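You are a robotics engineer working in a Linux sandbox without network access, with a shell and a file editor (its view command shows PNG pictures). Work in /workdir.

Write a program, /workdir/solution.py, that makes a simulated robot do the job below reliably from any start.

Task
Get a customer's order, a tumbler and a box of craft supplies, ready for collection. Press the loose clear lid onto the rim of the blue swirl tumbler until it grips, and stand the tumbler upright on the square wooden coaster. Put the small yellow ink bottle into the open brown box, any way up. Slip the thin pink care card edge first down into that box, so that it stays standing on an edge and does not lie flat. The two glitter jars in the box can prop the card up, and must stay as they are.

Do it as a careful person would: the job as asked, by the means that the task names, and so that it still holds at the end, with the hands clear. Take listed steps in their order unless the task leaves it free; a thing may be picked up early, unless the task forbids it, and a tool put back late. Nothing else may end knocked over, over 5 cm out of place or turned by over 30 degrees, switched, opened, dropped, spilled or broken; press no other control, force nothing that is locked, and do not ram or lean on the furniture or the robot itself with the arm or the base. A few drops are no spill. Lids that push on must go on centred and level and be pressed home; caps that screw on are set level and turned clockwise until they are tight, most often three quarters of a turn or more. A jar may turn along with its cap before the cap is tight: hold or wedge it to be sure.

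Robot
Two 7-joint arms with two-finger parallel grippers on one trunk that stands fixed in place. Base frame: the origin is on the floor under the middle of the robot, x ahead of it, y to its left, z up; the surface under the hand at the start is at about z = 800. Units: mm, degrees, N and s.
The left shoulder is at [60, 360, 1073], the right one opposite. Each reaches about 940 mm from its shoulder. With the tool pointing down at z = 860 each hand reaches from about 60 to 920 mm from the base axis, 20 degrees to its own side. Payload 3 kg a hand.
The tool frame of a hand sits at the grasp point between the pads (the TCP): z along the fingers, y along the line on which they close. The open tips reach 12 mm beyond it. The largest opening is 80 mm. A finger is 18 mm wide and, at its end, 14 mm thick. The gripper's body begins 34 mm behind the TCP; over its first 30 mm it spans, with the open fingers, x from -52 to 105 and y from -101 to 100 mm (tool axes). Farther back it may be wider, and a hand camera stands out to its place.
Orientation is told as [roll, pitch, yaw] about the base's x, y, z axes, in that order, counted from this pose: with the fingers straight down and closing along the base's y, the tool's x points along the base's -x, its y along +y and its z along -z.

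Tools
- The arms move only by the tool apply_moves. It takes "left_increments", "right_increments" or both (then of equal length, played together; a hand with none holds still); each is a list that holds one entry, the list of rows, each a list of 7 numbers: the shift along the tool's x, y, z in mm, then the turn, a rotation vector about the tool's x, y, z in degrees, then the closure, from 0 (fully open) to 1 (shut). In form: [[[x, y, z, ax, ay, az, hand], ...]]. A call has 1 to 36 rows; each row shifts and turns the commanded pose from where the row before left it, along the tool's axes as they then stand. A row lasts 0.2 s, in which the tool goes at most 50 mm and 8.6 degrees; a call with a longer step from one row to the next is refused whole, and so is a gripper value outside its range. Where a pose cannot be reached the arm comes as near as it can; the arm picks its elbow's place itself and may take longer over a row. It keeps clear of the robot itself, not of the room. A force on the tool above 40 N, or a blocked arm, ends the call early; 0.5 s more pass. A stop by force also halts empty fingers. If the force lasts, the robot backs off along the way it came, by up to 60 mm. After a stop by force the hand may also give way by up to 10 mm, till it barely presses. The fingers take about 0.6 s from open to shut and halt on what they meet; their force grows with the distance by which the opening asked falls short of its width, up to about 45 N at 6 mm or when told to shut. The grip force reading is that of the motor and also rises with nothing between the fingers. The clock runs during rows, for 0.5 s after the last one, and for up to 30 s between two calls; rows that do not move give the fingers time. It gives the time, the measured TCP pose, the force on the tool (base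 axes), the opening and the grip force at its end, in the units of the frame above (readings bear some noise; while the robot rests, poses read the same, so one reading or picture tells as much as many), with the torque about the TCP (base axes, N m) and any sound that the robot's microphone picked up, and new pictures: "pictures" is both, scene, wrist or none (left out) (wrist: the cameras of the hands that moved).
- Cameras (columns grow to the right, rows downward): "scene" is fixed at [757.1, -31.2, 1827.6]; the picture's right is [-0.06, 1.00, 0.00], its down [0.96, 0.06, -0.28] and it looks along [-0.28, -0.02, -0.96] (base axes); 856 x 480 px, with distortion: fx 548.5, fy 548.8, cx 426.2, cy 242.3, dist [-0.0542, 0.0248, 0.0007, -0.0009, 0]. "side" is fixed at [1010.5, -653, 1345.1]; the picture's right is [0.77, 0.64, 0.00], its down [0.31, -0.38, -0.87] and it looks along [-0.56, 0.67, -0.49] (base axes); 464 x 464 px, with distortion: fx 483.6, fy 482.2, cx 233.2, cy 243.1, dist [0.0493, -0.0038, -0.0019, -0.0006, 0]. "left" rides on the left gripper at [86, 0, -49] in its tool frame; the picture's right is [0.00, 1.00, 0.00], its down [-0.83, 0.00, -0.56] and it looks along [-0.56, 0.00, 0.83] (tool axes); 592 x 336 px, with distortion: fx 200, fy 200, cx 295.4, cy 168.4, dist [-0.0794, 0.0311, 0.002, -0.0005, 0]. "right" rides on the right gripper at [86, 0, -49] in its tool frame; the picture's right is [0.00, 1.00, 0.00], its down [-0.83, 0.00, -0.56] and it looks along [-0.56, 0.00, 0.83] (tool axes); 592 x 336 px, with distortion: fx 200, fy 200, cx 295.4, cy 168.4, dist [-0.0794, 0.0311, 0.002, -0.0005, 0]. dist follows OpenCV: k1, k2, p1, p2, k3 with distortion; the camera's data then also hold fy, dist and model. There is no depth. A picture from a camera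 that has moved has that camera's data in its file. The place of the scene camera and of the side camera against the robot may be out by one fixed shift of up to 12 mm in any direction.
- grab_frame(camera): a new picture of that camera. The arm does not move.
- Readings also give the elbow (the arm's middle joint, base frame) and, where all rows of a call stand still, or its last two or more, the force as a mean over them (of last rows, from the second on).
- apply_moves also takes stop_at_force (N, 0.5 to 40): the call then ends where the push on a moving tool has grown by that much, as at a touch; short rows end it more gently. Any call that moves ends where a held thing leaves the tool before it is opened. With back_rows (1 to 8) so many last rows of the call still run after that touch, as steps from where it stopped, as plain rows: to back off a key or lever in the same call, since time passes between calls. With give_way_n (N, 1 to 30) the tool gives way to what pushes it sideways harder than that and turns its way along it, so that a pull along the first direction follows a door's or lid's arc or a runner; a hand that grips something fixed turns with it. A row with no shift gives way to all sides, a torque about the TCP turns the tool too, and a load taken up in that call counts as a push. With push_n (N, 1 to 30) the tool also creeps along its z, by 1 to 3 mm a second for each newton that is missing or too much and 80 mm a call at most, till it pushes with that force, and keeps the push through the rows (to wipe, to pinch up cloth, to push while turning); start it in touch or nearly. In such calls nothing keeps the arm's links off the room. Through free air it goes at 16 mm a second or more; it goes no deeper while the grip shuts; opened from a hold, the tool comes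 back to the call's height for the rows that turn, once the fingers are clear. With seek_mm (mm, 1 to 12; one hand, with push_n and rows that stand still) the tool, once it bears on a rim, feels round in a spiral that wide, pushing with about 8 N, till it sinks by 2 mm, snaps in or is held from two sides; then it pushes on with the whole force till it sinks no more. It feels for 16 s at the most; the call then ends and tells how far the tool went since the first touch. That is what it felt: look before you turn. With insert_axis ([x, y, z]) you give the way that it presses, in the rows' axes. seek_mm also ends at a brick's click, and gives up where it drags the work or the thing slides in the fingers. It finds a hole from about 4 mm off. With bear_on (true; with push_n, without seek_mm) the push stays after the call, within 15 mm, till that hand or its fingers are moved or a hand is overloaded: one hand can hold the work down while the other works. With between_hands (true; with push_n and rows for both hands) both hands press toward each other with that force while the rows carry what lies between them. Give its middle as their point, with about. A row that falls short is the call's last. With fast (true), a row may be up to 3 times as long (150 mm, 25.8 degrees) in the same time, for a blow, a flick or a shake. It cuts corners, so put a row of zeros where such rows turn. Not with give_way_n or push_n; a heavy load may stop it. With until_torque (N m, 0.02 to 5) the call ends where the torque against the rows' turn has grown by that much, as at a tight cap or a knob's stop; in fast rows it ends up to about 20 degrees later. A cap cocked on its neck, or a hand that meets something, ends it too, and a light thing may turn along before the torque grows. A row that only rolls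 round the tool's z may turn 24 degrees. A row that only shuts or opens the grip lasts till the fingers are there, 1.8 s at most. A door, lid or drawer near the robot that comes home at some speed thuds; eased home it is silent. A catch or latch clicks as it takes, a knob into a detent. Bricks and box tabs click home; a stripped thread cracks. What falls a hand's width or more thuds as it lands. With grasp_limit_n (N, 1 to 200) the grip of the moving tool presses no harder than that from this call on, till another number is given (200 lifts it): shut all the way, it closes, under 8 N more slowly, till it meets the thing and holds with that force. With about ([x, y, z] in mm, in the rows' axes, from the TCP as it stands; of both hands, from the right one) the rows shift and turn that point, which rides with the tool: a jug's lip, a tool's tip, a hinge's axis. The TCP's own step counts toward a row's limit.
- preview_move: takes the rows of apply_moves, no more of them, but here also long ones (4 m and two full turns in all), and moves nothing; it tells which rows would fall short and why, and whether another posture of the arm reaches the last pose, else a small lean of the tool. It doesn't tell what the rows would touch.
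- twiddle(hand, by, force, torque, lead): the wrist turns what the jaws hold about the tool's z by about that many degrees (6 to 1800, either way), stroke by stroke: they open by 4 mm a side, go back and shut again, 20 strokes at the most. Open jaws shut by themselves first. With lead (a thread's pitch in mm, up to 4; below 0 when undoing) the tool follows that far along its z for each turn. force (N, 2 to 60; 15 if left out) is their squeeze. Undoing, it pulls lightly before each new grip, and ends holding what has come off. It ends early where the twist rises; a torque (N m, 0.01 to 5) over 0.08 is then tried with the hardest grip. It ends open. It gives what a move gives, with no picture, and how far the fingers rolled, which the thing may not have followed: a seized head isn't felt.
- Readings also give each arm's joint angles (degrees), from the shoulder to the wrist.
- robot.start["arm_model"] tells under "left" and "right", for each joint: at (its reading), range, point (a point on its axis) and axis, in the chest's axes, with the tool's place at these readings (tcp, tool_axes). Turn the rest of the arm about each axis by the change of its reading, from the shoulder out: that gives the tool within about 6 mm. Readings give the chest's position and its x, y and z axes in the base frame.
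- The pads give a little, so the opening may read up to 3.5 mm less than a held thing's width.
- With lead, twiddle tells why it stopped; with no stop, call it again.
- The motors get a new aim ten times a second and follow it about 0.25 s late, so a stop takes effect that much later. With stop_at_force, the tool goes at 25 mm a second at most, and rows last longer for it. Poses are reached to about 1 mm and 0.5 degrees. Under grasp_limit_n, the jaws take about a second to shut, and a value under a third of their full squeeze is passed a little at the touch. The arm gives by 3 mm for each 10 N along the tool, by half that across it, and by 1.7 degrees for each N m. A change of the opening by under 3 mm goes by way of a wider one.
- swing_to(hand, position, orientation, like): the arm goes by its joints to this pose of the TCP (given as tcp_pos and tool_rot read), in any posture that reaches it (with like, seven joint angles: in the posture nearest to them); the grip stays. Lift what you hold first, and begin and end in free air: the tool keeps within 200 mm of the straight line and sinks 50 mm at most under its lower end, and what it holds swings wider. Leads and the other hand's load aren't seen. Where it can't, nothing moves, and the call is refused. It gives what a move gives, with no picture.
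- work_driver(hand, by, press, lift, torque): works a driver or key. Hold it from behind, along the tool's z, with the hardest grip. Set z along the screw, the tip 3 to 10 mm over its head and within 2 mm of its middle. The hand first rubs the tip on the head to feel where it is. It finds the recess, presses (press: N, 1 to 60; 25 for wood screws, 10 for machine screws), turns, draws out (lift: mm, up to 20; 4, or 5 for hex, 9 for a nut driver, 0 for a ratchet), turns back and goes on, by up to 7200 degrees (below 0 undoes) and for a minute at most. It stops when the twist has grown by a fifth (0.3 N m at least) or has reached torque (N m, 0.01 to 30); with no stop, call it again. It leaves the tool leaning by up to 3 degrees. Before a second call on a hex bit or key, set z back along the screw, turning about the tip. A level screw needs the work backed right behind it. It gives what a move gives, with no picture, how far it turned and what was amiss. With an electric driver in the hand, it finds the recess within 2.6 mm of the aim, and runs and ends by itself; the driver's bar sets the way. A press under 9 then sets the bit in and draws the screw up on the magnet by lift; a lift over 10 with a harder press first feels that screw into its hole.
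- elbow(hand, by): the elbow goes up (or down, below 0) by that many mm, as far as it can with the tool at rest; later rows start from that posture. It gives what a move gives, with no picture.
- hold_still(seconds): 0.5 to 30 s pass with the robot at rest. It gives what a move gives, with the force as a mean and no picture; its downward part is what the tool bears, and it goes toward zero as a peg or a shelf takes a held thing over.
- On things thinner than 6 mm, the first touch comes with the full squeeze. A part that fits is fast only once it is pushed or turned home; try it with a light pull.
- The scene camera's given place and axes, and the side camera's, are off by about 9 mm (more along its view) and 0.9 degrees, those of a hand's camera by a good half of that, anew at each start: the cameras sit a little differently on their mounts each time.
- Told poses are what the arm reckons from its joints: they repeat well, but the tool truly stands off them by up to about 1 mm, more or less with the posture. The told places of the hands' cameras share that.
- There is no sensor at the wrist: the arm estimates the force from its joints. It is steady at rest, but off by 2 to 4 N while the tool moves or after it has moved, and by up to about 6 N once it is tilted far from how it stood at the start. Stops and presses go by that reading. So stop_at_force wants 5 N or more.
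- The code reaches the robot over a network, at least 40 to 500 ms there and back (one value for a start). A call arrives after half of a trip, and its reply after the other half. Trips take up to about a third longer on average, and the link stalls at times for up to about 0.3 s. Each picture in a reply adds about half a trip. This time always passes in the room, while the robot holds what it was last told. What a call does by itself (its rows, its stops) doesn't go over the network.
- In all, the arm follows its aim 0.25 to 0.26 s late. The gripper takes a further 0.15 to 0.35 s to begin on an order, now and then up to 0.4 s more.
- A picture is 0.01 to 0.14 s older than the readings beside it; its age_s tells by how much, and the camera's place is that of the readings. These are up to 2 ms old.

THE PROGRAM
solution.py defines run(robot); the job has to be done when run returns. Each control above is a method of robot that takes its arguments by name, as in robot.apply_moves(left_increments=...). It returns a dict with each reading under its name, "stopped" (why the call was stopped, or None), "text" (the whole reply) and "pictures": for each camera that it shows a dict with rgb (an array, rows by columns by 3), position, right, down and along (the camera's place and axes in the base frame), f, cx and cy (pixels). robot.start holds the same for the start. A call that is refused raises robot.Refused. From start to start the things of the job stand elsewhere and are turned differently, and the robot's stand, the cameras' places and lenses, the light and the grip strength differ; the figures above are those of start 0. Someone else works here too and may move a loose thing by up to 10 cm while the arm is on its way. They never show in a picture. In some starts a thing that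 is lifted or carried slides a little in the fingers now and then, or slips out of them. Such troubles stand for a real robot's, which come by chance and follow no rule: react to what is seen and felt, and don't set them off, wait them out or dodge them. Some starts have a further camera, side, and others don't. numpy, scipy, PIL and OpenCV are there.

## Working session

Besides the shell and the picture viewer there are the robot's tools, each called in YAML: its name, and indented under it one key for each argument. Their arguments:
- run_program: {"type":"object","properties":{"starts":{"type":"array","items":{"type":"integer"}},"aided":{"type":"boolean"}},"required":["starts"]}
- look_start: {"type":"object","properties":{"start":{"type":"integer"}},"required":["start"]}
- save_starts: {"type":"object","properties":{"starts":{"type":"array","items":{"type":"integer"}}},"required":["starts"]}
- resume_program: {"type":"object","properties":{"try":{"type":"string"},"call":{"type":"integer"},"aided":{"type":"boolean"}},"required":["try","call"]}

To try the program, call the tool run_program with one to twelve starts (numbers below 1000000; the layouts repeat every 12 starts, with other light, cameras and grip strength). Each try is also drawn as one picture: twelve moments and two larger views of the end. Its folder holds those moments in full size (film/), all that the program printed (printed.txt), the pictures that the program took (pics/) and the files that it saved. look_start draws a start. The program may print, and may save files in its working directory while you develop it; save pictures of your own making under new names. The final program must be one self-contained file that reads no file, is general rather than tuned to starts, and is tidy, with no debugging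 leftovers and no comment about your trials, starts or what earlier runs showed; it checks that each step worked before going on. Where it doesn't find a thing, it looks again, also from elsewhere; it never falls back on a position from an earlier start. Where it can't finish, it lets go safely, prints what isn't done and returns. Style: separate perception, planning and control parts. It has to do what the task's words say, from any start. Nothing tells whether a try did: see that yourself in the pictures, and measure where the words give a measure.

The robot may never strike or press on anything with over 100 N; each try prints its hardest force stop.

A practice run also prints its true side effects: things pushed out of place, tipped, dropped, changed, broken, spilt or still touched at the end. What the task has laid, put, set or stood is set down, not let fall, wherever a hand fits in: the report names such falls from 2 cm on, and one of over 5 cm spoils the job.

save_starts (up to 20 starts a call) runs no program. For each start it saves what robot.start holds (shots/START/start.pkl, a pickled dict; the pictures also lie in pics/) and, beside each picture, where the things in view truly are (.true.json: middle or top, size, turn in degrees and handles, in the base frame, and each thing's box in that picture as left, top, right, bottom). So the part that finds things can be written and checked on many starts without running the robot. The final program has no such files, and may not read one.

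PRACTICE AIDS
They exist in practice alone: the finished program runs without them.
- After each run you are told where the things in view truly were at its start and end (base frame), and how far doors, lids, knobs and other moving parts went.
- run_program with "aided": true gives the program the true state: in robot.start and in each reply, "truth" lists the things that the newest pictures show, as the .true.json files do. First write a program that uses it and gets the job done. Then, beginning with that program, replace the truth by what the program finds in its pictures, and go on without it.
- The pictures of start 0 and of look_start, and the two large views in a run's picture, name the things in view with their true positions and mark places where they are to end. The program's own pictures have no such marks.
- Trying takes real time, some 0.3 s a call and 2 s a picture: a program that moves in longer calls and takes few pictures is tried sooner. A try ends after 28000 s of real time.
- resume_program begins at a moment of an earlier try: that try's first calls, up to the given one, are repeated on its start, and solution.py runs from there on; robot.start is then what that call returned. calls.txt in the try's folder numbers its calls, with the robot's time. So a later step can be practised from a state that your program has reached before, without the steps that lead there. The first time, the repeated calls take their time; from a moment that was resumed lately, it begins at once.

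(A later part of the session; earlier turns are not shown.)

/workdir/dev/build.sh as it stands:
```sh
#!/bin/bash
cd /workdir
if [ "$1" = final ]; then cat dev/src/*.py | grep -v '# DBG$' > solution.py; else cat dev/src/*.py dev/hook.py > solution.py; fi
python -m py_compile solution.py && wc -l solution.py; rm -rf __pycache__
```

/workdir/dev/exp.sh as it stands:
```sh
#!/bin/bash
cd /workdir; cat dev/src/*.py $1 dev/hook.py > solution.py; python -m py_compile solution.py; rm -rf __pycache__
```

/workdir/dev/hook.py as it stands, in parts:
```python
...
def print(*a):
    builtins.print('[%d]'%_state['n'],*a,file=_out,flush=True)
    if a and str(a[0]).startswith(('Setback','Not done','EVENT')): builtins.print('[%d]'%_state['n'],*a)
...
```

run_program:
  starts: [2004,2005,2006,2007,2008,2009,2010,2011,2012,2013,2014,2015]

```text
start 2004: the program ran to its end; ended at 616 s after 410 calls; force stops 1, the hardest at 40 N; side effects: none; picture: runs/051_start2004/film.png
truly, at the start (base frame, mm): blue swirl tumbler middle [591.0, -220.0, 908.0], turned 148.0 degrees; wooden coaster middle [719.0, -238.0, 806.0], turned -3.0 degrees; yellow ink bottle middle [670.0, 240.0, 843.0], turned 0.0 degrees; packing box middle [750.0, 0.0, 844.0], turned -90.0 degrees; care card middle [620.0, -3.0, 801.0], turned -179.0 degrees; gift carton top [750.0, 0.0, 804.0], turned -90.0 degrees; ink bottle cap middle [670.0, 240.0, 873.0], turned 0.0 degrees; ink bottle cap middle [811.0, -351.0, 873.0], turned -71.0 degrees; ink bottle cap middle [815.0, -296.0, 873.0], turned -86.0 degrees; ink bottle cap middle [811.0, -408.0, 873.0], turned -70.0 degrees; lid middle [750.0, 45.0, 887.0], turned -90.0 degrees; ink bottle cap middle [813.0, -469.0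, 873.0], turned -89.0 degrees; teal ink bottle middle [811.0, -351.0, 843.0], turned -71.0 degrees; white ink bottle middle [815.0, -296.0, 843.0], turned -86.0 degrees; blue ink bottle middle [811.0, -408.0, 843.0], turned -70.0 degrees; tumbler lid middle [590.0, -100.0, 807.0], turned -90.0 degrees
truly, at the end (base frame, mm): blue swirl tumbler middle [719.0, -238.0, 920.0], turned 153.0 degrees; wooden coaster middle [719.0, -238.0, 806.0], turned -3.0 degrees; yellow ink bottle middle [751.0, 95.0, 847.0], turned 104.0 degrees; packing box middle [750.0, 0.0, 844.0], turned -90.0 degrees; care card middle [708.0, 0.0, 866.0], turned -180.0 degrees; gift carton top [750.0, 0.0, 804.0], turned -90.0 degrees; tumbler lid middle [719.0, -238.0, 1028.0], turned -93.0 degrees
truly, parts that move: turner switch turns from -12 (shut) to 12 (open) degrees: -12 at the start, -12 to -12 on the way, -12 at the end; drive socket turns from 0 (shut) to 360 (open) degrees: 0 at the start, 0 to 0 on the way, 0 at the end
Setback: the lid has slipped out of the hand.
Setback: the lid has slipped out of the hand.

start 2005: the program ran to its end; ended at 400 s after 273 calls; force stops 0; side effects: none; picture: runs/051_start2005/film.png
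truly, at the start (base frame, mm): blue swirl tumbler middle [525.0, 62.0, 908.0], turned 29.0 degrees; wooden coaster middle [940.0, -269.0, 806.0], turned -126.0 degrees; yellow ink bottle middle [570.0, 290.0, 843.0], turned 0.0 degrees; packing box middle [650.0, 50.0, 844.0], turned -90.0 degrees; care card middle [470.0, 257.0, 801.0], turned 134.0 degrees; gift carton top [650.0, 50.0, 804.0], turned -90.0 degrees; ink bottle cap middle [570.0, 290.0, 873.0], turned 0.0 degrees; lid middle [650.0, 95.0, 887.0], turned -90.0 degrees; glitter jar middle [650.0, 95.0, 847.0], turned -90.0 degrees; lid middle [650.0, 5.0, 887.0], turned -90.0 degrees; turner switch middle [850.0, 354.0, 941.0], turned to -12.0 degrees (shut -12.0, open 12.0); ink bottle cap middle [715.0, -246.0, 873.0], turned -86.0 degrees; drive socket middle [850.0, 303.0, 896.0], turned to 0.0 degrees (shut 0.0, open 360.0); ink bottle cap middle [711.0, -301.0, 873.0], turned -71.0 degrees; glitter jar middle [650.0, 5.0, 847.0], turned -90.0 degrees; tumbler lid middle [490.0, -50.0, 807.0], turned -90.0 degrees
truly, at the end (base frame, mm): blue swirl tumbler middle [942.0, -271.0, 920.0], turned -8.0 degrees; wooden coaster middle [940.0, -269.0, 806.0], turned -126.0 degrees; yellow ink bottle middle [650.0, 146.0, 847.0], turned 105.0 degrees; packing box middle [650.0, 50.0, 844.0], turned -90.0 degrees; care card middle [625.0, 52.0, 866.0], turned 1.0 degrees; gift carton top [650.0, 50.0, 804.0], turned -90.0 degrees; ink bottle cap middle [712.0, -476.0, 873.0], turned -106.0 degrees; ink bottle cap middle [713.0, -419.0, 873.0], turned -90.0 degrees; ink bottle cap middle [710.0, -358.0, 873.0], turned -70.0 degrees
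truly, parts that move: turner switch turns from -12 (shut) to 12 (open) degrees: -12 at the start, -12 to -12 on the way, -12 at the end; drive socket turns from 0 (shut) to 360 (open) degrees: 0 at the start, 0 to 0 on the way, 0 at the end; dial turns from 0 (shut) to 355 (open) degrees: 0 at the start, 0 to 0 on the way, 0 at the end
Setback: the card has been moved.

start 2006: the program ran to its end; ended at 411 s after 276 calls; force stops 0; side effects: none; picture: runs/051_start2006/film.png
truly, at the start (base frame, mm): blue swirl tumbler middle [493.0, -403.0, 908.0], turned 43.0 degrees; wooden coaster middle [544.0, -240.0, 806.0], turned -9.0 degrees; yellow ink bottle middle [620.0, 240.0, 843.0], turned 0.0 degrees; packing box middle [700.0, 0.0, 844.0], turned -90.0 degrees; care card middle [490.0, 187.0, 801.0], turned -97.0 degrees; gift carton top [700.0, 0.0, 804.0], turned -90.0 degrees; ink bottle cap middle [620.0, 240.0, 873.0], turned 0.0 degrees; ink bottle cap middle [765.0, -296.0, 873.0], turned -86.0 degrees; ink bottle cap middle [761.0, -351.0, 873.0], turned -71.0 degrees; ink bottle cap middle [760.0, -408.0, 873.0], turned -70.0 degrees; lid middle [700.0, 45.0, 887.0], turned -90.0 degrees; ink bottle cap middle [763.0, -469.0, 873.0], turned -90.0 degrees; white ink bottle middle [765.0, -296.0, 843.0], turned -86.0 degrees; teal ink bottle middle [761.0, -351.0, 843.0], turned -71.0 degrees; ink bottle cap middle [847.0, -323.0, 873.0], turned -89.0 degrees; blue ink bottle middle [760.0, -408.0, 843.0], turned -70.0 degrees
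truly, at the end (base frame, mm): blue swirl tumbler middle [542.0, -239.0, 920.0], turned 43.0 degrees; wooden coaster middle [544.0, -240.0, 806.0], turned -9.0 degrees; yellow ink bottle middle [699.0, 94.0, 847.0], turned 0.0 degrees; packing box middle [700.0, 0.0, 844.0], turned -90.0 degrees; care card middle [675.0, -1.0, 866.0], turned -1.0 degrees; gift carton top [700.0, 0.0, 804.0], turned -90.0 degrees; tumbler lid middle [542.0, -239.0, 1030.0], turned -90.0 degrees
truly, parts that move: turner switch turns from -12 (shut) to 12 (open) degrees: -12 at the start, -12 to -12 on the way, -12 at the end; drive socket turns from 0 (shut) to 360 (open) degrees: 0 at the start, 0 to 0 on the way, 0 at the end

start 2007: the program ran to its end; ended at 982 s after 670 calls; force stops 0; side effects: done tumbler/cap on the floor; done tumbler/cap was dropped, not set down; picture: runs/051_start2007/film.png
truly, at the start (base frame, mm): blue swirl tumbler middle [546.0, -286.0, 908.0], turned 21.0 degrees; wooden coaster middle [634.0, -449.0, 806.0], turned -140.0 degrees; yellow ink bottle middle [620.0, 190.0, 843.0], turned 0.0 degrees; packing box middle [700.0, -50.0, 844.0], turned -90.0 degrees; care card middle [505.0, 120.0, 801.0], turned 18.0 degrees; gift carton top [700.0, -50.0, 804.0], turned -90.0 degrees; ink bottle cap middle [620.0, 190.0, 873.0], turned 0.0 degrees; lid middle [700.0, -5.0, 887.0], turned -90.0 degrees
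truly, at the end (base frame, mm): blue swirl tumbler middle [546.0, -289.0, 908.0], turned 25.0 degrees; wooden coaster middle [634.0, -449.0, 806.0], turned -140.0 degrees; yellow ink bottle middle [700.0, 43.0, 847.0], turned 0.0 degrees; packing box middle [700.0, -50.0, 844.0], turned -90.0 degrees; care card middle [675.0, -51.0, 866.0], turned 179.0 degrees; gift carton top [700.0, -50.0, 804.0], turned -90.0 degrees
truly, parts that move: turner switch turns from -12 (shut) to 12 (open) degrees: -12 at the start, -12 to -12 on the way, -12 at the end; drive socket turns from 0 (shut) to 360 (open) degrees: 0 at the start, 0 to 0 on the way, 0 at the end
Setback: the lid has slipped out of the hand.
Setback: the fingers did not meet the lid.
Setback: the lid is nowhere to be seen.
Setback: the lid is nowhere to be seen.
Setback: the lid is nowhere to be seen.
Setback: the lid is nowhere to be seen.
Not done: pressing the lid onto the tumbler.
Setback: the tumbler has slipped out of the hand.
Setback: the lid is nowhere to be seen.
Setback: the lid is nowhere to be seen.
Setback: the lid is nowhere to be seen.
Setback: the lid is nowhere to be seen.
Setback: the lid is nowhere to be seen.
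Not done: standing the tumbler on the coaster.
Setback: the card has been moved.

start 2008: the program ran to its end; ended at 479 s after 279 calls; force stops 0; side effects: none; picture: runs/051_start2008/film.png
truly, at the start (base frame, mm): blue swirl tumbler middle [539.0, -324.0, 908.0], turned -177.0 degrees; wooden coaster middle [654.0, -236.0, 806.0], turned -85.0 degrees; yellow ink bottle middle [620.0, 290.0, 843.0], turned 0.0 degrees; packing box middle [700.0, 50.0, 844.0], turned -90.0 degrees; care card middle [560.0, 140.0, 801.0], turned -66.0 degrees; gift carton top [700.0, 50.0, 804.0], turned -90.0 degrees; lid middle [700.0, 95.0, 887.0], turned -90.0 degrees; ink bottle cap middle [620.0, 290.0, 873.0], turned 0.0 degrees; lid middle [700.0, 5.0, 887.0], turned -90.0 degrees; glitter jar middle [700.0, 95.0, 847.0], turned -90.0 degrees; glitter jar middle [700.0, 5.0, 847.0], turned -90.0 degrees; ink bottle cap middle [761.0, -301.0, 873.0], turned -71.0 degrees; ink bottle cap middle [765.0, -246.0, 873.0], turned -86.0 degrees; tumbler lid middle [540.0, -50.0, 807.0], turned -90.0 degrees; ink bottle cap middle [761.0, -358.0, 873.0], turned -70.0 degrees; turner switch middle [900.0, 354.0, 941.0], turned to -12.0 degrees (shut -12.0, open 12.0)
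truly, at the end (base frame, mm): blue swirl tumbler middle [656.0, -238.0, 920.0], turned -177.0 degrees; wooden coaster middle [654.0, -236.0, 806.0], turned -85.0 degrees; yellow ink bottle middle [701.0, 145.0, 847.0], turned -1.0 degrees; packing box middle [700.0, 50.0, 844.0], turned -90.0 degrees; care card middle [675.0, 48.0, 866.0], turned 179.0 degrees; tumbler lid middle [656.0, -238.0, 1030.0], turned -89.0 degrees
truly, parts that move: turner switch turns from -12 (shut) to 12 (open) degrees: -12 at the start, -12 to -12 on the way, -12 at the end; drive socket turns from 0 (shut) to 360 (open) degrees: 0 at the start, 0 to 0 on the way, 0 at the end

start 2009: the program ran to its end; ended at 359 s after 246 calls; force stops 0; side effects: none; picture: runs/051_start2009/film.png
truly, at the start (base frame, mm): blue swirl tumbler middle [620.0, -150.0, 908.0], turned -90.0 degrees; wooden coaster middle [589.0, -285.0, 806.0], turned -28.0 degrees; yellow ink bottle middle [620.0, 290.0, 843.0], turned 0.0 degrees; packing box middle [700.0, 50.0, 844.0], turned -90.0 degrees; care card middle [519.0, 203.0, 801.0], turned 141.0 degrees; gift carton top [700.0, 50.0, 804.0], turned -90.0 degrees; ink bottle cap middle [620.0, 290.0, 873.0], turned 0.0 degrees; lid middle [700.0, 95.0, 887.0], turned -90.0 degrees; turner switch middle [900.0, 354.0, 941.0], turned to -12.0 degrees (shut -12.0, open 12.0)
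truly, at the end (base frame, mm): blue swirl tumbler middle [588.0, -286.0, 920.0], turned -90.0 degrees; wooden coaster middle [589.0, -285.0, 806.0], turned -29.0 degrees; yellow ink bottle middle [699.0, 143.0, 847.0], turned 0.0 degrees; packing box middle [700.0, 50.0, 844.0], turned -90.0 degrees; care card middle [675.0, 49.0, 866.0], turned 0.0 degrees; gift carton top [700.0, 50.0, 804.0], turned -90.0 degrees; tumbler lid middle [588.0, -286.0, 1030.0], turned -80.0 degrees
truly, parts that move: turner switch turns from -12 (shut) to 12 (open) degrees: -12 at the start, -12 to -12 on the way, -12 at the end; drive socket turns from 0 (shut) to 360 (open) degrees: 0 at the start, 0 to 0 on the way, 0 at the end

start 2010: the program ran to its end; ended at 605 s after 419 calls; force stops 0; side effects: none; picture: runs/051_start2010/film.png
truly, at the start (base frame, mm): blue swirl tumbler middle [499.0, -282.0, 908.0], turned -44.0 degrees; wooden coaster middle [650.0, -321.0, 806.0], turned -19.0 degrees; yellow ink bottle middle [620.0, 240.0, 843.0], turned 0.0 degrees; packing box middle [700.0, 0.0, 844.0], turned -90.0 degrees; care card middle [508.0, 241.0, 801.0], turned 143.0 degrees; gift carton top [700.0, 0.0, 804.0], turned -90.0 degrees; lid middle [700.0, 45.0, 887.0], turned -90.0 degrees; ink bottle cap middle [620.0, 240.0, 873.0], turned 0.0 degrees; lid middle [700.0, -45.0, 887.0], turned -90.0 degrees; glitter jar middle [700.0, 45.0, 847.0], turned -90.0 degrees; glitter jar middle [700.0, -45.0, 847.0], turned -90.0 degrees; tumbler lid middle [540.0, -100.0, 807.0], turned -90.0 degrees; turner arm middle [900.0, 95.0, 896.0], turned 90.0 degrees; turner switch middle [900.0, 304.0, 941.0], turned to -12.0 degrees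 (shut -12.0, open 12.0); drive socket middle [900.0, 253.0, 896.0], turned to 0.0 degrees (shut 0.0, open 360.0); black tumbler middle [900.0, -16.0, 895.0], turned 90.0 degrees
truly, at the end (base frame, mm): blue swirl tumbler middle [651.0, -322.0, 920.0], turned -48.0 degrees; wooden coaster middle [650.0, -321.0, 806.0], turned -19.0 degrees; yellow ink bottle middle [702.0, 94.0, 847.0], turned 0.0 degrees; packing box middle [700.0, 0.0, 844.0], turned -90.0 degrees; care card middle [675.0, 0.0, 866.0], turned 0.0 degrees; gift carton top [700.0, 0.0, 804.0], turned -90.0 degrees; tumbler lid middle [651.0, -322.0, 1030.0], turned -129.0 degrees
truly, parts that move: turner switch turns from -12 (shut) to 12 (open) degrees: -12 at the start, -12 to -12 on the way, -12 at the end; drive socket turns from 0 (shut) to 360 (open) degrees: 0 at the start, 0 to 0 on the way, 0 at the end
Setback: the tumbler has slipped out of the hand.
Setback: the lid does not go into the rim.

start 2011: the program ran to its end; ended at 366 s after 262 calls; force stops 0; side effects: none; picture: runs/051_start2011/film.png
truly, at the start (base frame, mm): blue swirl tumbler middle [592.0, -340.0, 908.0], turned -3.0 degrees; wooden coaster middle [714.0, -461.0, 806.0], turned -164.0 degrees; yellow ink bottle middle [670.0, 190.0, 843.0], turned 0.0 degrees; packing box middle [750.0, -50.0, 844.0], turned -90.0 degrees; care card middle [552.0, 242.0, 801.0], turned -30.0 degrees; gift carton top [750.0, -50.0, 804.0], turned -90.0 degrees; ink bottle cap middle [670.0, 190.0, 873.0], turned 0.0 degrees; lid middle [750.0, -5.0, 887.0], turned -90.0 degrees; glitter jar middle [750.0, -5.0, 847.0], turned -90.0 degrees; lid middle [750.0, -95.0, 887.0], turned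 -90.0 degrees; turner switch middle [950.0, 254.0, 941.0], turned to -12.0 degrees (shut -12.0, open 12.0); drive socket middle [950.0, 203.0, 896.0], turned to 0.0 degrees (shut 0.0, open 360.0); glitter jar middle [750.0, -95.0, 847.0], turned -90.0 degrees
truly, at the end (base frame, mm): blue swirl tumbler middle [715.0, -461.0, 920.0], turned -4.0 degrees; wooden coaster middle [714.0, -461.0, 806.0], turned -164.0 degrees; yellow ink bottle middle [751.0, 45.0, 847.0], turned -1.0 degrees; packing box middle [750.0, -50.0, 844.0], turned -90.0 degrees; care card middle [709.0, 8.0, 866.0], turned 0.0 degrees; gift carton top [750.0, -50.0, 804.0], turned -90.0 degrees; tumbler lid middle [715.0, -462.0, 1030.0], turned -91.0 degrees
truly, parts that move: turner switch turns from -12 (shut) to 12 (open) degrees: -12 at the start, -12 to -12 on the way, -12 at the end; drive socket turns from 0 (shut) to 360 (open) degrees: 0 at the start, 0 to 0 on the way, 0 at the end

start 2012: the program ran to its end; ended at 642 s after 420 calls; force stops 0; side effects: none; picture: runs/051_start2012/film.png
truly, at the start (base frame, mm): blue swirl tumbler middle [522.0, -212.0, 908.0], turned 38.0 degrees; wooden coaster middle [657.0, -447.0, 806.0], turned -123.0 degrees; yellow ink bottle middle [620.0, 240.0, 843.0], turned 0.0 degrees; packing box middle [700.0, 0.0, 844.0], turned -90.0 degrees; care card middle [513.0, 231.0, 801.0], turned -47.0 degrees; gift carton top [700.0, 0.0, 804.0], turned -90.0 degrees; ink bottle cap middle [620.0, 240.0, 873.0], turned 0.0 degrees; lid middle [700.0, 45.0, 887.0], turned -90.0 degrees; glitter jar middle [700.0, 45.0, 847.0], turned -90.0 degrees; turner switch middle [900.0, 304.0, 941.0], turned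 to -12.0 degrees (shut -12.0, open 12.0); lid middle [700.0, -45.0, 887.0], turned -90.0 degrees; drive socket middle [900.0, 253.0, 896.0], turned to 0.0 degrees (shut 0.0, open 360.0); glitter jar middle [700.0, -45.0, 847.0], turned -90.0 degrees; mixing cup middle [765.0, 420.0, 833.0], turned -94.0 degrees; turner arm middle [900.0, 95.0, 896.0], turned 90.0 degrees; cup turner middle [899.0, 183.0, 869.0], turned -90.0 degrees
truly, at the end (base frame, mm): blue swirl tumbler middle [655.0, -445.0, 920.0], turned 29.0 degrees; wooden coaster middle [657.0, -447.0, 806.0], turned -123.0 degrees; yellow ink bottle middle [708.0, 98.0, 847.0], turned 0.0 degrees; packing box middle [707.0, 3.0, 844.0], turned -91.0 degrees; care card middle [682.0, 12.0, 866.0], turned -177.0 degrees; gift carton top [707.0, 3.0, 804.0], turned -91.0 degrees; tumbler lid middle [656.0, -445.0, 1030.0], turned 21.0 degrees
truly, parts that move: turner switch turns from -12 (shut) to 12 (open) degrees: -12 at the start, -12 to -12 on the way, -12 at the end; drive socket turns from 0 (shut) to 360 (open) degrees: 0 at the start, 0 to 0 on the way, 0 at the end
Setback: the lid is not held by its brim.
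Setback: the lid has slipped out of the hand.
Setback: the lid has slipped out of the hand.
Setback: the fingers did not meet the lid.
Setback: the card has been moved.

start 2013: the program ran to its end; ended at 383 s after 266 calls; force stops 0; side effects: none; picture: runs/051_start2013/film.png
truly, at the start (base frame, mm): blue swirl tumbler middle [560.0, -326.0, 908.0], turned 163.0 degrees; wooden coaster middle [478.0, -192.0, 806.0], turned -122.0 degrees; yellow ink bottle middle [570.0, 290.0, 843.0], turned 0.0 degrees; packing box middle [650.0, 50.0, 844.0], turned -90.0 degrees; care card middle [472.0, 180.0, 801.0], turned -93.0 degrees; gift carton top [650.0, 50.0, 804.0], turned -90.0 degrees; lid middle [650.0, 95.0, 887.0], turned -90.0 degrees; lid middle [650.0, 5.0, 887.0], turned -90.0 degrees; ink bottle cap middle [570.0, 290.0, 873.0], turned 0.0 degrees; glitter jar middle [650.0, 95.0, 847.0], turned -90.0 degrees; glitter jar middle [650.0, 5.0, 847.0], turned -90.0 degrees; ink bottle cap middle [711.0, -301.0, 873.0], turned -71.0 degrees; ink bottle cap middle [715.0, -246.0, 873.0], turned -86.0 degrees; ink bottle cap middle [710.0, -358.0, 873.0], turned -70.0 degrees; turner arm middle [850.0, 145.0, 896.0], turned 90.0 degrees; ink bottle cap middle [713.0, -419.0, 873.0], turned -90.0 degrees
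truly, at the end (base frame, mm): blue swirl tumbler middle [478.0, -190.0, 920.0], turned 162.0 degrees; wooden coaster middle [478.0, -192.0, 806.0], turned -122.0 degrees; yellow ink bottle middle [649.0, 144.0, 847.0], turned 0.0 degrees; packing box middle [650.0, 50.0, 844.0], turned -90.0 degrees; care card middle [624.0, 77.0, 866.0], turned 1.0 degrees; gift carton top [650.0, 50.0, 804.0], turned -90.0 degrees; tumbler lid middle [477.0, -190.0, 1030.0], turned -84.0 degrees; ink bottle cap middle [712.0, -476.0, 873.0], turned -106.0 degrees; ink bottle cap middle [713.0, -419.0, 873.0], turned -90.0 degrees; ink bottle cap middle [710.0, -358.0, 873.0], turned -70.0 degrees
truly, parts that move: turner switch turns from -12 (shut) to 12 (open) degrees: -12 at the start, -12 to -12 on the way, -12 at the end; drive socket turns from 0 (shut) to 360 (open) degrees: 0 at the start, 0 to 0 on the way, 0 at the end

start 2014: the program ran to its end; ended at 359 s after 263 calls; force stops 0; side effects: none; picture: runs/051_start2014/film.png
truly, at the start (base frame, mm): blue swirl tumbler middle [540.0, -373.0, 908.0], turned -26.0 degrees; wooden coaster middle [547.0, -171.0, 806.0], turned 93.0 degrees; yellow ink bottle middle [620.0, 290.0, 843.0], turned 0.0 degrees; packing box middle [700.0, 50.0, 844.0], turned -90.0 degrees; care card middle [552.0, 122.0, 801.0], turned -45.0 degrees; gift carton top [700.0, 50.0, 804.0], turned -90.0 degrees; lid middle [700.0, 95.0, 887.0], turned -90.0 degrees; lid middle [700.0, 5.0, 887.0], turned -90.0 degrees; ink bottle cap middle [620.0, 290.0, 873.0], turned 0.0 degrees; glitter jar middle [700.0, 95.0, 847.0], turned -90.0 degrees; ink bottle cap middle [761.0, -358.0, 873.0], turned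 -70.0 degrees; ink bottle cap middle [763.0, -419.0, 873.0], turned -89.0 degrees; ink bottle cap middle [761.0, -301.0, 873.0], turned -71.0 degrees; ink bottle cap middle [762.0, -476.0, 873.0], turned -106.0 degrees; glitter jar middle [700.0, 5.0, 847.0], turned -90.0 degrees; ink bottle cap middle [765.0, -246.0, 873.0], turned -86.0 degrees
truly, at the end (base frame, mm): blue swirl tumbler middle [545.0, -170.0, 920.0], turned -26.0 degrees; wooden coaster middle [547.0, -171.0, 806.0], turned 93.0 degrees; yellow ink bottle middle [699.0, 145.0, 847.0], turned 0.0 degrees; packing box middle [700.0, 50.0, 844.0], turned -90.0 degrees; care card middle [675.0, 49.0, 866.0], turned 179.0 degrees; gift carton top [700.0, 50.0, 804.0], turned -90.0 degrees; tumbler lid middle [545.0, -170.0, 1030.0], turned -91.0 degrees
truly, parts that move: drive socket turns from 0 (shut) to 360 (open) degrees: 0 at the start, 0 to 0 on the way, 0 at the end; turner switch turns from -12 (shut) to 12 (open) degrees: -12 at the start, -12 to -12 on the way, -12 at the end

start 2015: the program ran to its end; ended at 395 s after 302 calls; force stops 0; side effects: none; picture: runs/051_start2015/film.png
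truly, at the start (base frame, mm): blue swirl tumbler middle [679.0, -314.0, 908.0], turned 75.0 degrees; wooden coaster middle [602.0, -178.0, 806.0], turned -155.0 degrees; yellow ink bottle middle [620.0, 290.0, 843.0], turned 0.0 degrees; packing box middle [700.0, 50.0, 844.0], turned -90.0 degrees; care card middle [570.0, 119.0, 801.0], turned 107.0 degrees; gift carton top [700.0, 50.0, 804.0], turned -90.0 degrees; ink bottle cap middle [620.0, 290.0, 873.0], turned 0.0 degrees; lid middle [700.0, 95.0, 887.0], turned -90.0 degrees; glitter jar middle [700.0, 95.0, 847.0], turned -90.0 degrees; lid middle [700.0, 5.0, 887.0], turned -90.0 degrees; ink bottle cap middle [765.0, -246.0, 873.0], turned -86.0 degrees; ink bottle cap middle [761.0, -301.0, 873.0], turned -71.0 degrees; glitter jar middle [700.0, 5.0, 847.0], turned -90.0 degrees; ink bottle cap middle [761.0, -358.0, 873.0], turned -70.0 degrees
truly, at the end (base frame, mm): blue swirl tumbler middle [600.0, -179.0, 920.0], turned 76.0 degrees; wooden coaster middle [602.0, -178.0, 806.0], turned -155.0 degrees; yellow ink bottle middle [697.0, 145.0, 847.0], turned 0.0 degrees; packing box middle [700.0, 50.0, 844.0], turned -90.0 degrees; care card middle [675.0, 56.0, 866.0], turned -177.0 degrees; gift carton top [700.0, 50.0, 804.0], turned -90.0 degrees; tumbler lid middle [600.0, -179.0, 1030.0], turned -89.0 degrees
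truly, parts that move: turner switch turns from -12 (shut) to 12 (open) degrees: -12 at the start, -12 to -12 on the way, -12 at the end; drive socket turns from 0 (shut) to 360 (open) degrees: 0 at the start, 0 to 0 on the way, 0 at the end
```

```bash
cd /workdir; ls runs/051_start2012 runs/051_start2012/pics | head -30; sed -n 48,75p runs/051_start2012/calls.txt | cut -c1-220; cat runs/051_start2012/printed.txt
```

```text
runs/051_start2012:
calls.txt
film
film.png
pics
printed.txt
solution.py

runs/051_start2012/pics:
000_left.json
000_left.png
000_right.json
000_right.png
000_scene.json
000_scene.png
000_side.json
000_side.png
006_scene.json
006_scene.png
008_right.json
008_right.png
010_left.json
010_left.png
014_right.json
014_right.png
017_right.json
017_right.png
021_right.json
021_right.png
025_right.json
48 75.8 s apply_moves
49 80.9 s apply_moves
50 81.7 s apply_moves
51 81.9 s grab_frame
52 84.6 s apply_moves
53 85.5 s apply_moves
54 85.6 s grab_frame
55 86.6 s apply_moves
56 88.5 s apply_moves
57 89.3 s apply_moves
58 90.2 s apply_moves
59 90.3 s grab_frame
60 91.2 s apply_moves
61 93.3 s apply_moves
62 94.2 s apply_moves
63 95.0 s apply_moves
64 96.9 s apply_moves
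65 97.7 s apply_moves
66 99.5 s apply_moves
67 100.5 s apply_moves
68 101.6 s apply_moves
69 102.7 s apply_moves
70 104.0 s apply_moves
71 105.6 s apply_moves
72 107.3 s apply_moves
73 111.9 s apply_moves
74 113.5 s swing_to
75 117.6 s apply_moves
Setback: the lid is not held by its brim.
Setback: the lid has slipped out of the hand.
Setback: the lid has slipped out of the hand.
Setback: the fingers did not meet the lid.
Setback: the card has been moved.
```

View /workdir/runs/051_start2012/film.png

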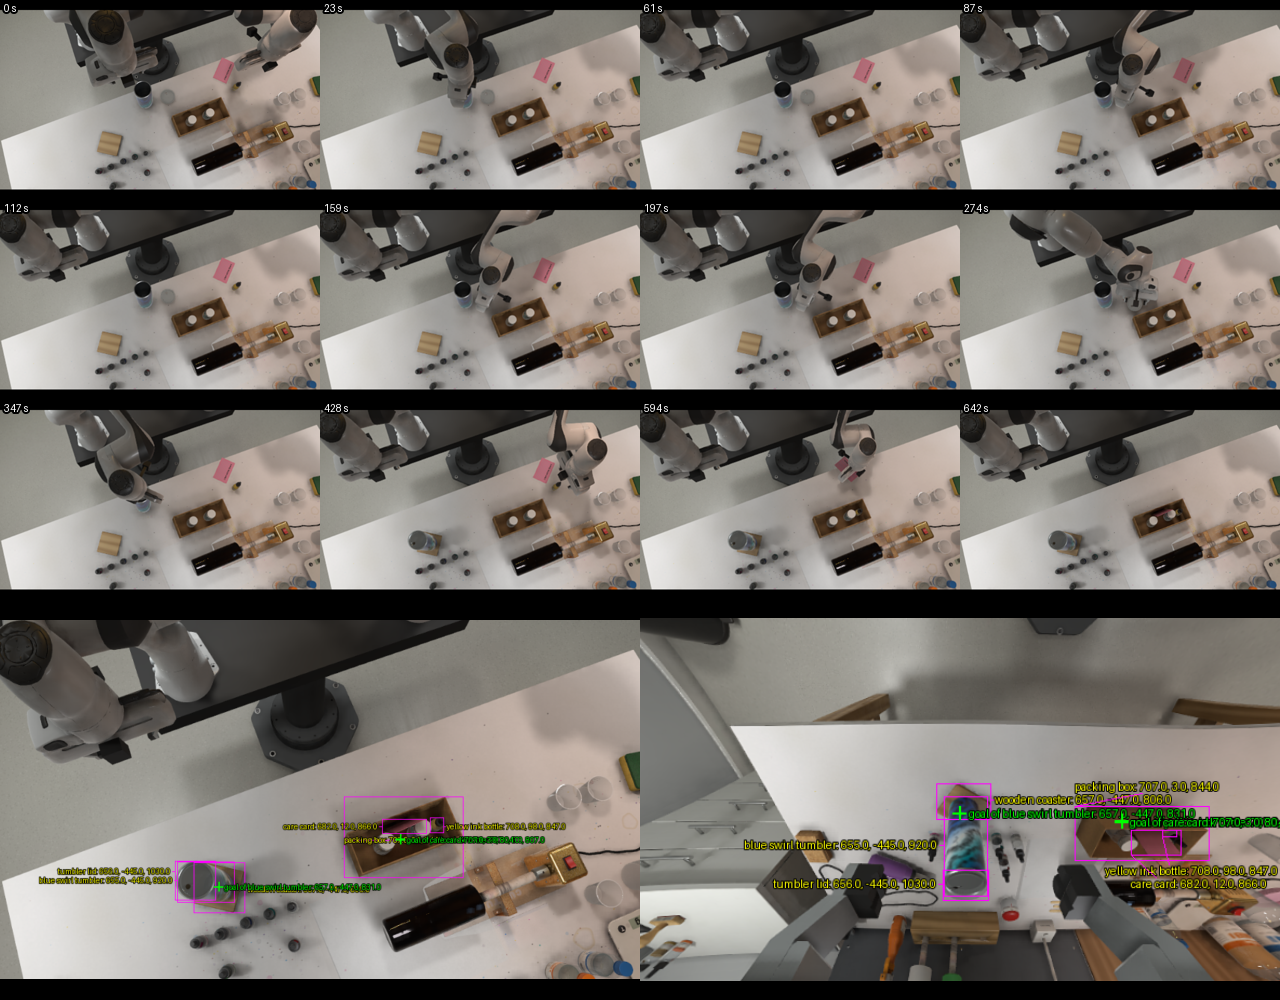

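```bash
cd /workdir && cp solution.py dev/final_051.py && dev/build.sh
```

```text
2161 solution.py
```

run_program:
  starts: [2004,2007,2010,2012]
  aided: true

```text
start 2004: the program ran to its end; ended at 433 s after 287 calls; force stops 0; side effects: none; picture: runs/052_start2004/film.png
truly, at the start (base frame, mm): blue swirl tumbler middle [591.0, -220.0, 908.0], turned 148.0 degrees; wooden coaster middle [719.0, -238.0, 806.0], turned -3.0 degrees; yellow ink bottle middle [670.0, 240.0, 843.0], turned 0.0 degrees; packing box middle [750.0, 0.0, 844.0], turned -90.0 degrees; care card middle [620.0, -3.0, 801.0], turned -179.0 degrees; gift carton top [750.0, 0.0, 804.0], turned -90.0 degrees; ink bottle cap middle [670.0, 240.0, 873.0], turned 0.0 degrees; ink bottle cap middle [811.0, -351.0, 873.0], turned -71.0 degrees; ink bottle cap middle [815.0, -296.0, 873.0], turned -86.0 degrees; ink bottle cap middle [811.0, -408.0, 873.0], turned -70.0 degrees; lid middle [750.0, 45.0, 887.0], turned -90.0 degrees; ink bottle cap middle [813.0, -469.0, 873.0], turned -89.0 degrees; teal ink bottle middle [811.0, -351.0, 843.0], turned -71.0 degrees; white ink bottle middle [815.0, -296.0, 843.0], turned -86.0 degrees; blue ink bottle middle [811.0, -408.0, 843.0], turned -70.0 degrees; tumbler lid middle [590.0, -100.0, 807.0], turned -90.0 degrees
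truly, at the end (base frame, mm): blue swirl tumbler middle [717.0, -239.0, 920.0], turned 148.0 degrees; wooden coaster middle [719.0, -238.0, 806.0], turned -3.0 degrees; yellow ink bottle middle [751.0, 93.0, 847.0], turned 92.0 degrees; packing box middle [750.0, 0.0, 844.0], turned -90.0 degrees; care card middle [708.0, -2.0, 866.0], turned 180.0 degrees; gift carton top [750.0, 0.0, 804.0], turned -90.0 degrees; tumbler lid middle [717.0, -239.0, 1030.0], turned -90.0 degrees
truly, parts that move: turner switch turns from -12 (shut) to 12 (open) degrees: -12 at the start, -12 to -12 on the way, -12 at the end; drive socket turns from 0 (shut) to 360 (open) degrees: 0 at the start, 0 to 0 on the way, 0 at the end

start 2007: the program ran to its end; ended at 420 s after 306 calls; force stops 0; side effects: none; picture: runs/052_start2007/film.png
truly, at the start (base frame, mm): blue swirl tumbler middle [546.0, -286.0, 908.0], turned 21.0 degrees; wooden coaster middle [634.0, -449.0, 806.0], turned -140.0 degrees; yellow ink bottle middle [620.0, 190.0, 843.0], turned 0.0 degrees; packing box middle [700.0, -50.0, 844.0], turned -90.0 degrees; care card middle [505.0, 120.0, 801.0], turned 18.0 degrees; gift carton top [700.0, -50.0, 804.0], turned -90.0 degrees; ink bottle cap middle [620.0, 190.0, 873.0], turned 0.0 degrees; lid middle [700.0, -5.0, 887.0], turned -90.0 degrees
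truly, at the end (base frame, mm): blue swirl tumbler middle [633.0, -451.0, 920.0], turned 21.0 degrees; wooden coaster middle [634.0, -449.0, 806.0], turned -140.0 degrees; yellow ink bottle middle [700.0, 42.0, 847.0], turned 0.0 degrees; packing box middle [700.0, -50.0, 844.0], turned -90.0 degrees; care card middle [675.0, -51.0, 866.0], turned 179.0 degrees; gift carton top [700.0, -50.0, 804.0], turned -90.0 degrees; tumbler lid middle [633.0, -451.0, 1030.0], turned -90.0 degrees
truly, parts that move: turner switch turns from -12 (shut) to 12 (open) degrees: -12 at the start, -12 to -12 on the way, -12 at the end; drive socket turns from 0 (shut) to 360 (open) degrees: 0 at the start, 0 to 0 on the way, 0 at the end
[191] EVENT thud stopped (left hand): the held thing left the tool; the commanded pose is now the measured one
[191] Setback: the card has slipped out of the hand.

start 2010: the program ran to its end; ended at 706 s after 461 calls; force stops 0; side effects: ink yellow/cap was dropped, not set down; picture: runs/052_start2010/film.png
truly, at the start (base frame, mm): blue swirl tumbler middle [499.0, -282.0, 908.0], turned -44.0 degrees; wooden coaster middle [650.0, -321.0, 806.0], turned -19.0 degrees; yellow ink bottle middle [620.0, 240.0, 843.0], turned 0.0 degrees; packing box middle [700.0, 0.0, 844.0], turned -90.0 degrees; care card middle [508.0, 241.0, 801.0], turned 143.0 degrees; gift carton top [700.0, 0.0, 804.0], turned -90.0 degrees; lid middle [700.0, 45.0, 887.0], turned -90.0 degrees; ink bottle cap middle [620.0, 240.0, 873.0], turned 0.0 degrees; lid middle [700.0, -45.0, 887.0], turned -90.0 degrees; glitter jar middle [700.0, 45.0, 847.0], turned -90.0 degrees; glitter jar middle [700.0, -45.0, 847.0], turned -90.0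 degrees; tumbler lid middle [540.0, -100.0, 807.0], turned -90.0 degrees; turner arm middle [900.0, 95.0, 896.0], turned 90.0 degrees; turner switch middle [900.0, 304.0, 941.0], turned to -12.0 degrees (shut -12.0, open 12.0); drive socket middle [900.0, 253.0, 896.0], turned to 0.0 degrees (shut 0.0, open 360.0); black tumbler middle [900.0, -16.0, 895.0], turned 90.0 degrees
truly, at the end (base frame, mm): blue swirl tumbler middle [651.0, -321.0, 920.0], turned -45.0 degrees; wooden coaster middle [650.0, -321.0, 806.0], turned -19.0 degrees; yellow ink bottle middle [737.0, 127.0, 814.0], turned -112.0 degrees; packing box middle [698.0, -17.0, 844.0], turned -93.0 degrees; care card middle [674.0, -7.0, 866.0], turned 0.0 degrees; gift carton top [698.0, -17.0, 804.0], turned -93.0 degrees; tumbler lid middle [651.0, -320.0, 1030.0], turned -90.0 degrees
truly, parts that move: turner switch turns from -12 (shut) to 12 (open) degrees: -12 at the start, -12 to -12 on the way, -12 at the end; drive socket turns from 0 (shut) to 360 (open) degrees: 0 at the start, 0 to 0 on the way, 0 at the end
[144] EVENT thud, thud stopped in row 9 (left hand): the held thing left the tool; the commanded pose is now the measured one
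[144] Setback: the bottle has slipped out of the hand.
[200] Setback: the left hand did not get hold of the bottle.
[220] Setback: the hand met something on its way down to the bottle.
[235] Setback: no way to reach the place was found.
[249] Setback: no way to reach the place was found.
[263] Setback: no way to reach the place was found.
[263] Not done: putting the ink bottle into the box.
[362] EVENT thud stopped (left hand): the held thing left the tool; the commanded pose is now the measured one
[362] Setback: the card has slipped out of the hand.

start 2012: the program ran to its end; ended at 383 s after 252 calls; force stops 0; side effects: none; picture: runs/052_start2012/film.png
truly, at the start (base frame, mm): blue swirl tumbler middle [522.0, -212.0, 908.0], turned 38.0 degrees; wooden coaster middle [657.0, -447.0, 806.0], turned -123.0 degrees; yellow ink bottle middle [620.0, 240.0, 843.0], turned 0.0 degrees; packing box middle [700.0, 0.0, 844.0], turned -90.0 degrees; care card middle [513.0, 231.0, 801.0], turned -47.0 degrees; gift carton top [700.0, 0.0, 804.0], turned -90.0 degrees; ink bottle cap middle [620.0, 240.0, 873.0], turned 0.0 degrees; lid middle [700.0, 45.0, 887.0], turned -90.0 degrees; glitter jar middle [700.0, 45.0, 847.0], turned -90.0 degrees; turner switch middle [900.0, 304.0, 941.0], turned to -12.0 degrees (shut -12.0, open 12.0); lid middle [700.0, -45.0, 887.0], turned -90.0 degrees; drive socket middle [900.0, 253.0, 896.0], turned to 0.0 degrees (shut 0.0, open 360.0); glitter jar middle [700.0, -45.0, 847.0], turned -90.0 degrees; mixing cup middle [765.0, 420.0, 833.0], turned -94.0 degrees; turner arm middle [900.0, 95.0, 896.0], turned 90.0 degrees; cup turner middle [899.0, 183.0, 869.0], turned -90.0 degrees
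truly, at the end (base frame, mm): blue swirl tumbler middle [658.0, -445.0, 920.0], turned 37.0 degrees; wooden coaster middle [657.0, -447.0, 806.0], turned -123.0 degrees; yellow ink bottle middle [703.0, 95.0, 847.0], turned 0.0 degrees; packing box middle [700.0, 0.0, 844.0], turned -90.0 degrees; care card middle [674.0, 15.0, 866.0], turned -179.0 degrees; gift carton top [700.0, 0.0, 804.0], turned -90.0 degrees; tumbler lid middle [658.0, -445.0, 1030.0], turned -90.0 degrees
truly, parts that move: turner switch turns from -12 (shut) to 12 (open) degrees: -12 at the start, -12 to -12 on the way, -12 at the end; drive socket turns from 0 (shut) to 360 (open) degrees: 0 at the start, 0 to 0 on the way, 0 at the end
```

```bash
cd /workdir && awk -F'[][]' '$2>=143 && $2<=236' runs/052_start2010/trace.txt | cut -c1-170 | grep -v "true tumbler\|see box\|pick bottle [4-9] False" ; echo; awk -F'[][]' '$2>=356 && $2<=364' runs/052_start2010/trace.txt | cut -c1-170; echo; awk -F'[][]' '$2>=185 && $2<=193' runs/052_start2007/trace.txt | cut -c1-170; echo; grep -h "left the tool" runs/0[345]*/trace.txt | grep -v EVENT | sed 's/.*\] *//' | cut -c1-50 | sed 's/row [0-9]*/row/' | sort | uniq -c; grep -h "Setback: the .* has slipped" runs/03[3-9]*/trace.txt runs/04[129]*/trace.txt runs/052*/trace.txt | sed 's/.*Setback//' | sort | uniq -c
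```

```text
[143]       true bottle [619. 240. 863.   0.   1.]  in left [ 0.1  0.8 20.9] w 21.4
[144]       true bottle [719. 151. 814.  84.  91.] 
[144]        apply_moves stopped: stopped in row 9 (left hand): the held thing left the tool; the commanded pose is now the measured one heard: thud, thud
[144] EVENT thud, thud stopped in row 9 (left hand): the held thing left the tool; the commanded pose is now the measured one
[144] Setback: the bottle has slipped out of the hand.
[149]    at right [ 701.1   -0.5 1046.8   -0.2   -0.     0.1] [ 17.  38.  18.  68. -12.  75.  35.]
[154]    at left [ 758.7   58.6 1048.7   -0.1    0.     0.3] [ 10.  47.  25.  55. -18.  82.  30.]
[159]    at right [ 761.6  -60.3 1050.6    0.3   -0.1    0.4] [ 15.  46.  15.  54. -10.  81.  27.]
[168]    pick bottle 3 False true [719. 151. 814.  84.  91.]
[169]    at left [ 698.4  163.1 1100.4   -0.1    0.2    0.3] [ -4.  23.  26.  86. -10.  74.  23.]
[172]    at left [ 696.7   41.6 1100.2    0.2   -0.2   -0.1] [  7.  33.  29.  71. -16.  80.  34.]
[175]    at left [ 430.3  150.6 1099.7   -0.3   -0.1   -0. ] [ -2. -26.  28. 138.  13.  66.  18.]
[177]    pick bottle 6 ('cap', 813.0, array([719.2, 152.2, -16.4])) true [719. 151. 814.  84.  91.]
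[178]    at left [719.2 153.5 973.5   0.2  -0.2  -0.1] [ -2.  32.  24.  90. -15.  61.  26.]
[180]    see bottle cap 813.0 None
[181]    at left [ 719.1  152.5 1073.1    0.     0.1   45.2] [ 4. 27. 18. 82. -8. 72. 67.]
[183]    see bottle cap 813.0 (array([719.4, 152.6, -18. ]), 'q 1.00', 'err', array([0.4, 1.6]))
[184]    at left [ 713.1  165.5  969.4   -0.2  -34.9 -108.1] [-35.  49.  57.  90.  -5.  62. -93.]
[186]    see bottle cap 813.0 (array([718.6, 150.2, -13. ]), 'q 0.81', 'err', array([-0.4, -0.8]))
[197]       true bottle [719. 150. 814.  92.  94.]  in left [-0.1 10.1 18.4] w 80.0
[198]       true bottle [718. 150. 814.  82.  91.]  in left [ 0.6  9.6 19.6] w 80.0
[199]       true bottle [ 737.  127.  814. -112.   91.]  in left [-12.8  35.4  28.4] w 0.0
[199]       true box [698. -17. 844. -93.   0.] 
[200] Setback: the left hand did not get hold of the bottle.
[206]    at right [ 703.4   -0.1 1047.7    0.2    0.1   -0. ] [ 16.  39.  20.  68. -12.  76.  35.]
[211]    at left [718.9 150.8 973.4  -0.   -0.1  -0.1] [11. 30.  8. 90. -5. 60. 20.]
[213]    see bottle cap 813.0 (array([739.8, 128.1, -20.7]), 'q 0.87', 'err', array([2.8, 1.1]))
[214]    at left [ 734.7  141.2  969.1    0.   -35.2 -110.8] [ -20.   46.   42.   81.    6.   66. -100.]
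[216]    see bottle cap 813.0 (array([738.3, 125.4, -23. ]), 'q 0.90', 'err', array([ 1.3, -1.6]))
[220]        apply_moves stopped: stopped in row 30 (left hand): the force on the tool changed by as much as was asked; the commanded pose now lies on the row's line, as 
[220] Setback: the hand met something on its way down to the bottle.
[226]    at right [ 700.5  -17.4 1045.7   -0.3    0.3   -2.3] [ 14.  36.  20.  72. -13.  74.  37.]
[231]    at left [737.5 125.1 971.9   0.   -0.1   0. ] [13. 36.  8. 82. -6. 63. 22.]
[233]    see bottle cap 813.0 (array([739.9, 128. , -21.2]), 'q 0.86', 'err', array([2.9, 1. ]))
[235] Setback: no way to reach the place was found.

[360]       true card [ 476.  210.  841. -154.    1.]  in left [-1.8  0.3 49.4] w 1.9
[361]       true card [ 567.  254. 1002. -154.    1.]  in left [-2.1  0.4 49.6] w 1.9
[362]       true card [ 484.  249.  801. -177.    0.] 
[362]        swing_to stopped: stopped (left hand): the held thing left the tool; the commanded pose is now the measured one heard: thud
[362] EVENT thud stopped (left hand): the held thing left the tool; the commanded pose is now the measured one
[362] Setback: the card has slipped out of the hand.

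[189]       true card [477. 119. 841.  18.   1.]  in left [-0.2 -0.3 50.4] w 1.8
[190]       true card [ 573.  150. 1002.   18.    1.]  in left [ 0.3 -0.  50.1] w 1.8
[191]       true card [492. 158. 801.   5.   0.] 
[191]        swing_to stopped: stopped (left hand): the held thing left the tool; the commanded pose is now the measured one heard: thud
[191] EVENT thud stopped (left hand): the held thing left the tool; the commanded pose is now the measured one
[191] Setback: the card has slipped out of the hand.

      1 apply_moves stopped: stopped in row (left hand)
      5 apply_moves stopped: stopped in row (left hand):
      1 apply_moves stopped: stopped in row (right hand
      3 apply_moves stopped: stopped in row (right hand)
      3 swing_to stopped: stopped (left hand): the held th
      4 : the bottle has slipped out of the hand.
      3 : the card has slipped out of the hand.
      1 : the lid has slipped out of the hand.
      1 : the tumbler has slipped out of the hand.
```

```bash
cd /workdir && ls runs/051_start2012/pics | grep png | tr '\n' ' ' | cut -c1-900; echo; ls runs/051_start2007/pics | grep png | tr '\n' ' ' | cut -c1-600; echo;  ls runs/051_start2004/pics | grep png | tr '\n' ' ' | cut -c1-900; cat > dev/e6.py <<'EOF'

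def run(robot):
    r=robot.start
    for i in range(2):
        for side in ('left','right'): print('EVENT',side,r[side+'_tcp_pos'],r[side+'_tool_rot'],r[side+'_width'],r[side+'_grip_force'],r[side+'_force'])
        print('EVENT',r.get('stopped'),r.get('heard'),{k:v for k,v in _true.items() if k in ('lid','tumbler','box')})
        if i==0:
            for c in ('scene','left','right'): robot.grab_frame(camera=c)
            r=robot.hold_still(seconds=0.5)
EOF
dev/exp.sh dev/e6.py
```

```text
000_left.png 000_right.png 000_scene.png 000_side.png 006_scene.png 008_right.png 010_left.png 014_right.png 017_right.png 021_right.png 025_right.png 031_left.png 035_left.png 039_left.png 043_left.png 049_right.png 053_right.png 057_right.png 063_left.png 066_left.png 072_left.png 095_right.png 098_scene.png 100_right.png 102_left.png 106_right.png 112_left.png 136_right.png 142_left.png 145_left.png 150_left.png 174_right.png 180_right.png 183_scene.png 185_right.png 187_left.png 190_right.png 193_right.png 197_right.png 200_right.png 224_left.png 229_right.png 234_right.png 238_right.png 250_right.png 270_right.png 273_right.png 276_right.png 280_right.png 288_right.png 291_right.png 298_right.png 303_left.png 306_left.png 310_left.png 314_left.png 328_left.png 336_left.png 339_left.png 342_left.png 345_left.png 349_left.png 353_left.png 358_left.png 361_left.png 364_left.png 368_lef

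000_left.png 000_right.png 000_scene.png 000_side.png 006_scene.png 008_right.png 010_left.png 014_right.png 017_right.png 021_right.png 025_right.png 031_left.png 035_left.png 039_left.png 043_left.png 049_right.png 053_right.png 056_right.png 060_right.png 063_right.png 069_right.png 092_right.png 098_right.png 101_scene.png 103_right.png 105_left.png 108_right.png 112_right.png 118_left.png 123_right.png 129_left.png 135_right.png 141_left.png 147_right.png 153_right.png 157_scene.png 159_right.png 161_left.png 164_right.png 167_right.png 173_left.png 178_right.png 184_left.png 190_right.pn

000_left.png 000_right.png 000_scene.png 000_side.png 006_scene.png 008_right.png 010_left.png 014_right.png 017_right.png 021_right.png 025_right.png 031_left.png 035_left.png 039_left.png 043_left.png 051_right.png 054_right.png 058_right.png 064_left.png 071_right.png 077_right.png 095_right.png 098_scene.png 100_right.png 102_left.png 105_right.png 109_right.png 132_right.png 136_right.png 139_right.png 144_right.png 167_right.png 170_scene.png 172_right.png 174_left.png 177_right.png 180_right.png 208_left.png 214_right.png 217_right.png 221_right.png 236_right.png 256_right.png 259_right.png 262_right.png 265_right.png 274_right.png 277_right.png 283_right.png 289_right.png 294_left.png 297_left.png 302_left.png 316_left.png 326_right.png 329_right.png 333_right.png 336_right.png 341_left.png 345_left.png 353_left.png 356_left.png 360_left.png 367_left.png 371_left.png 375_left.png
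```

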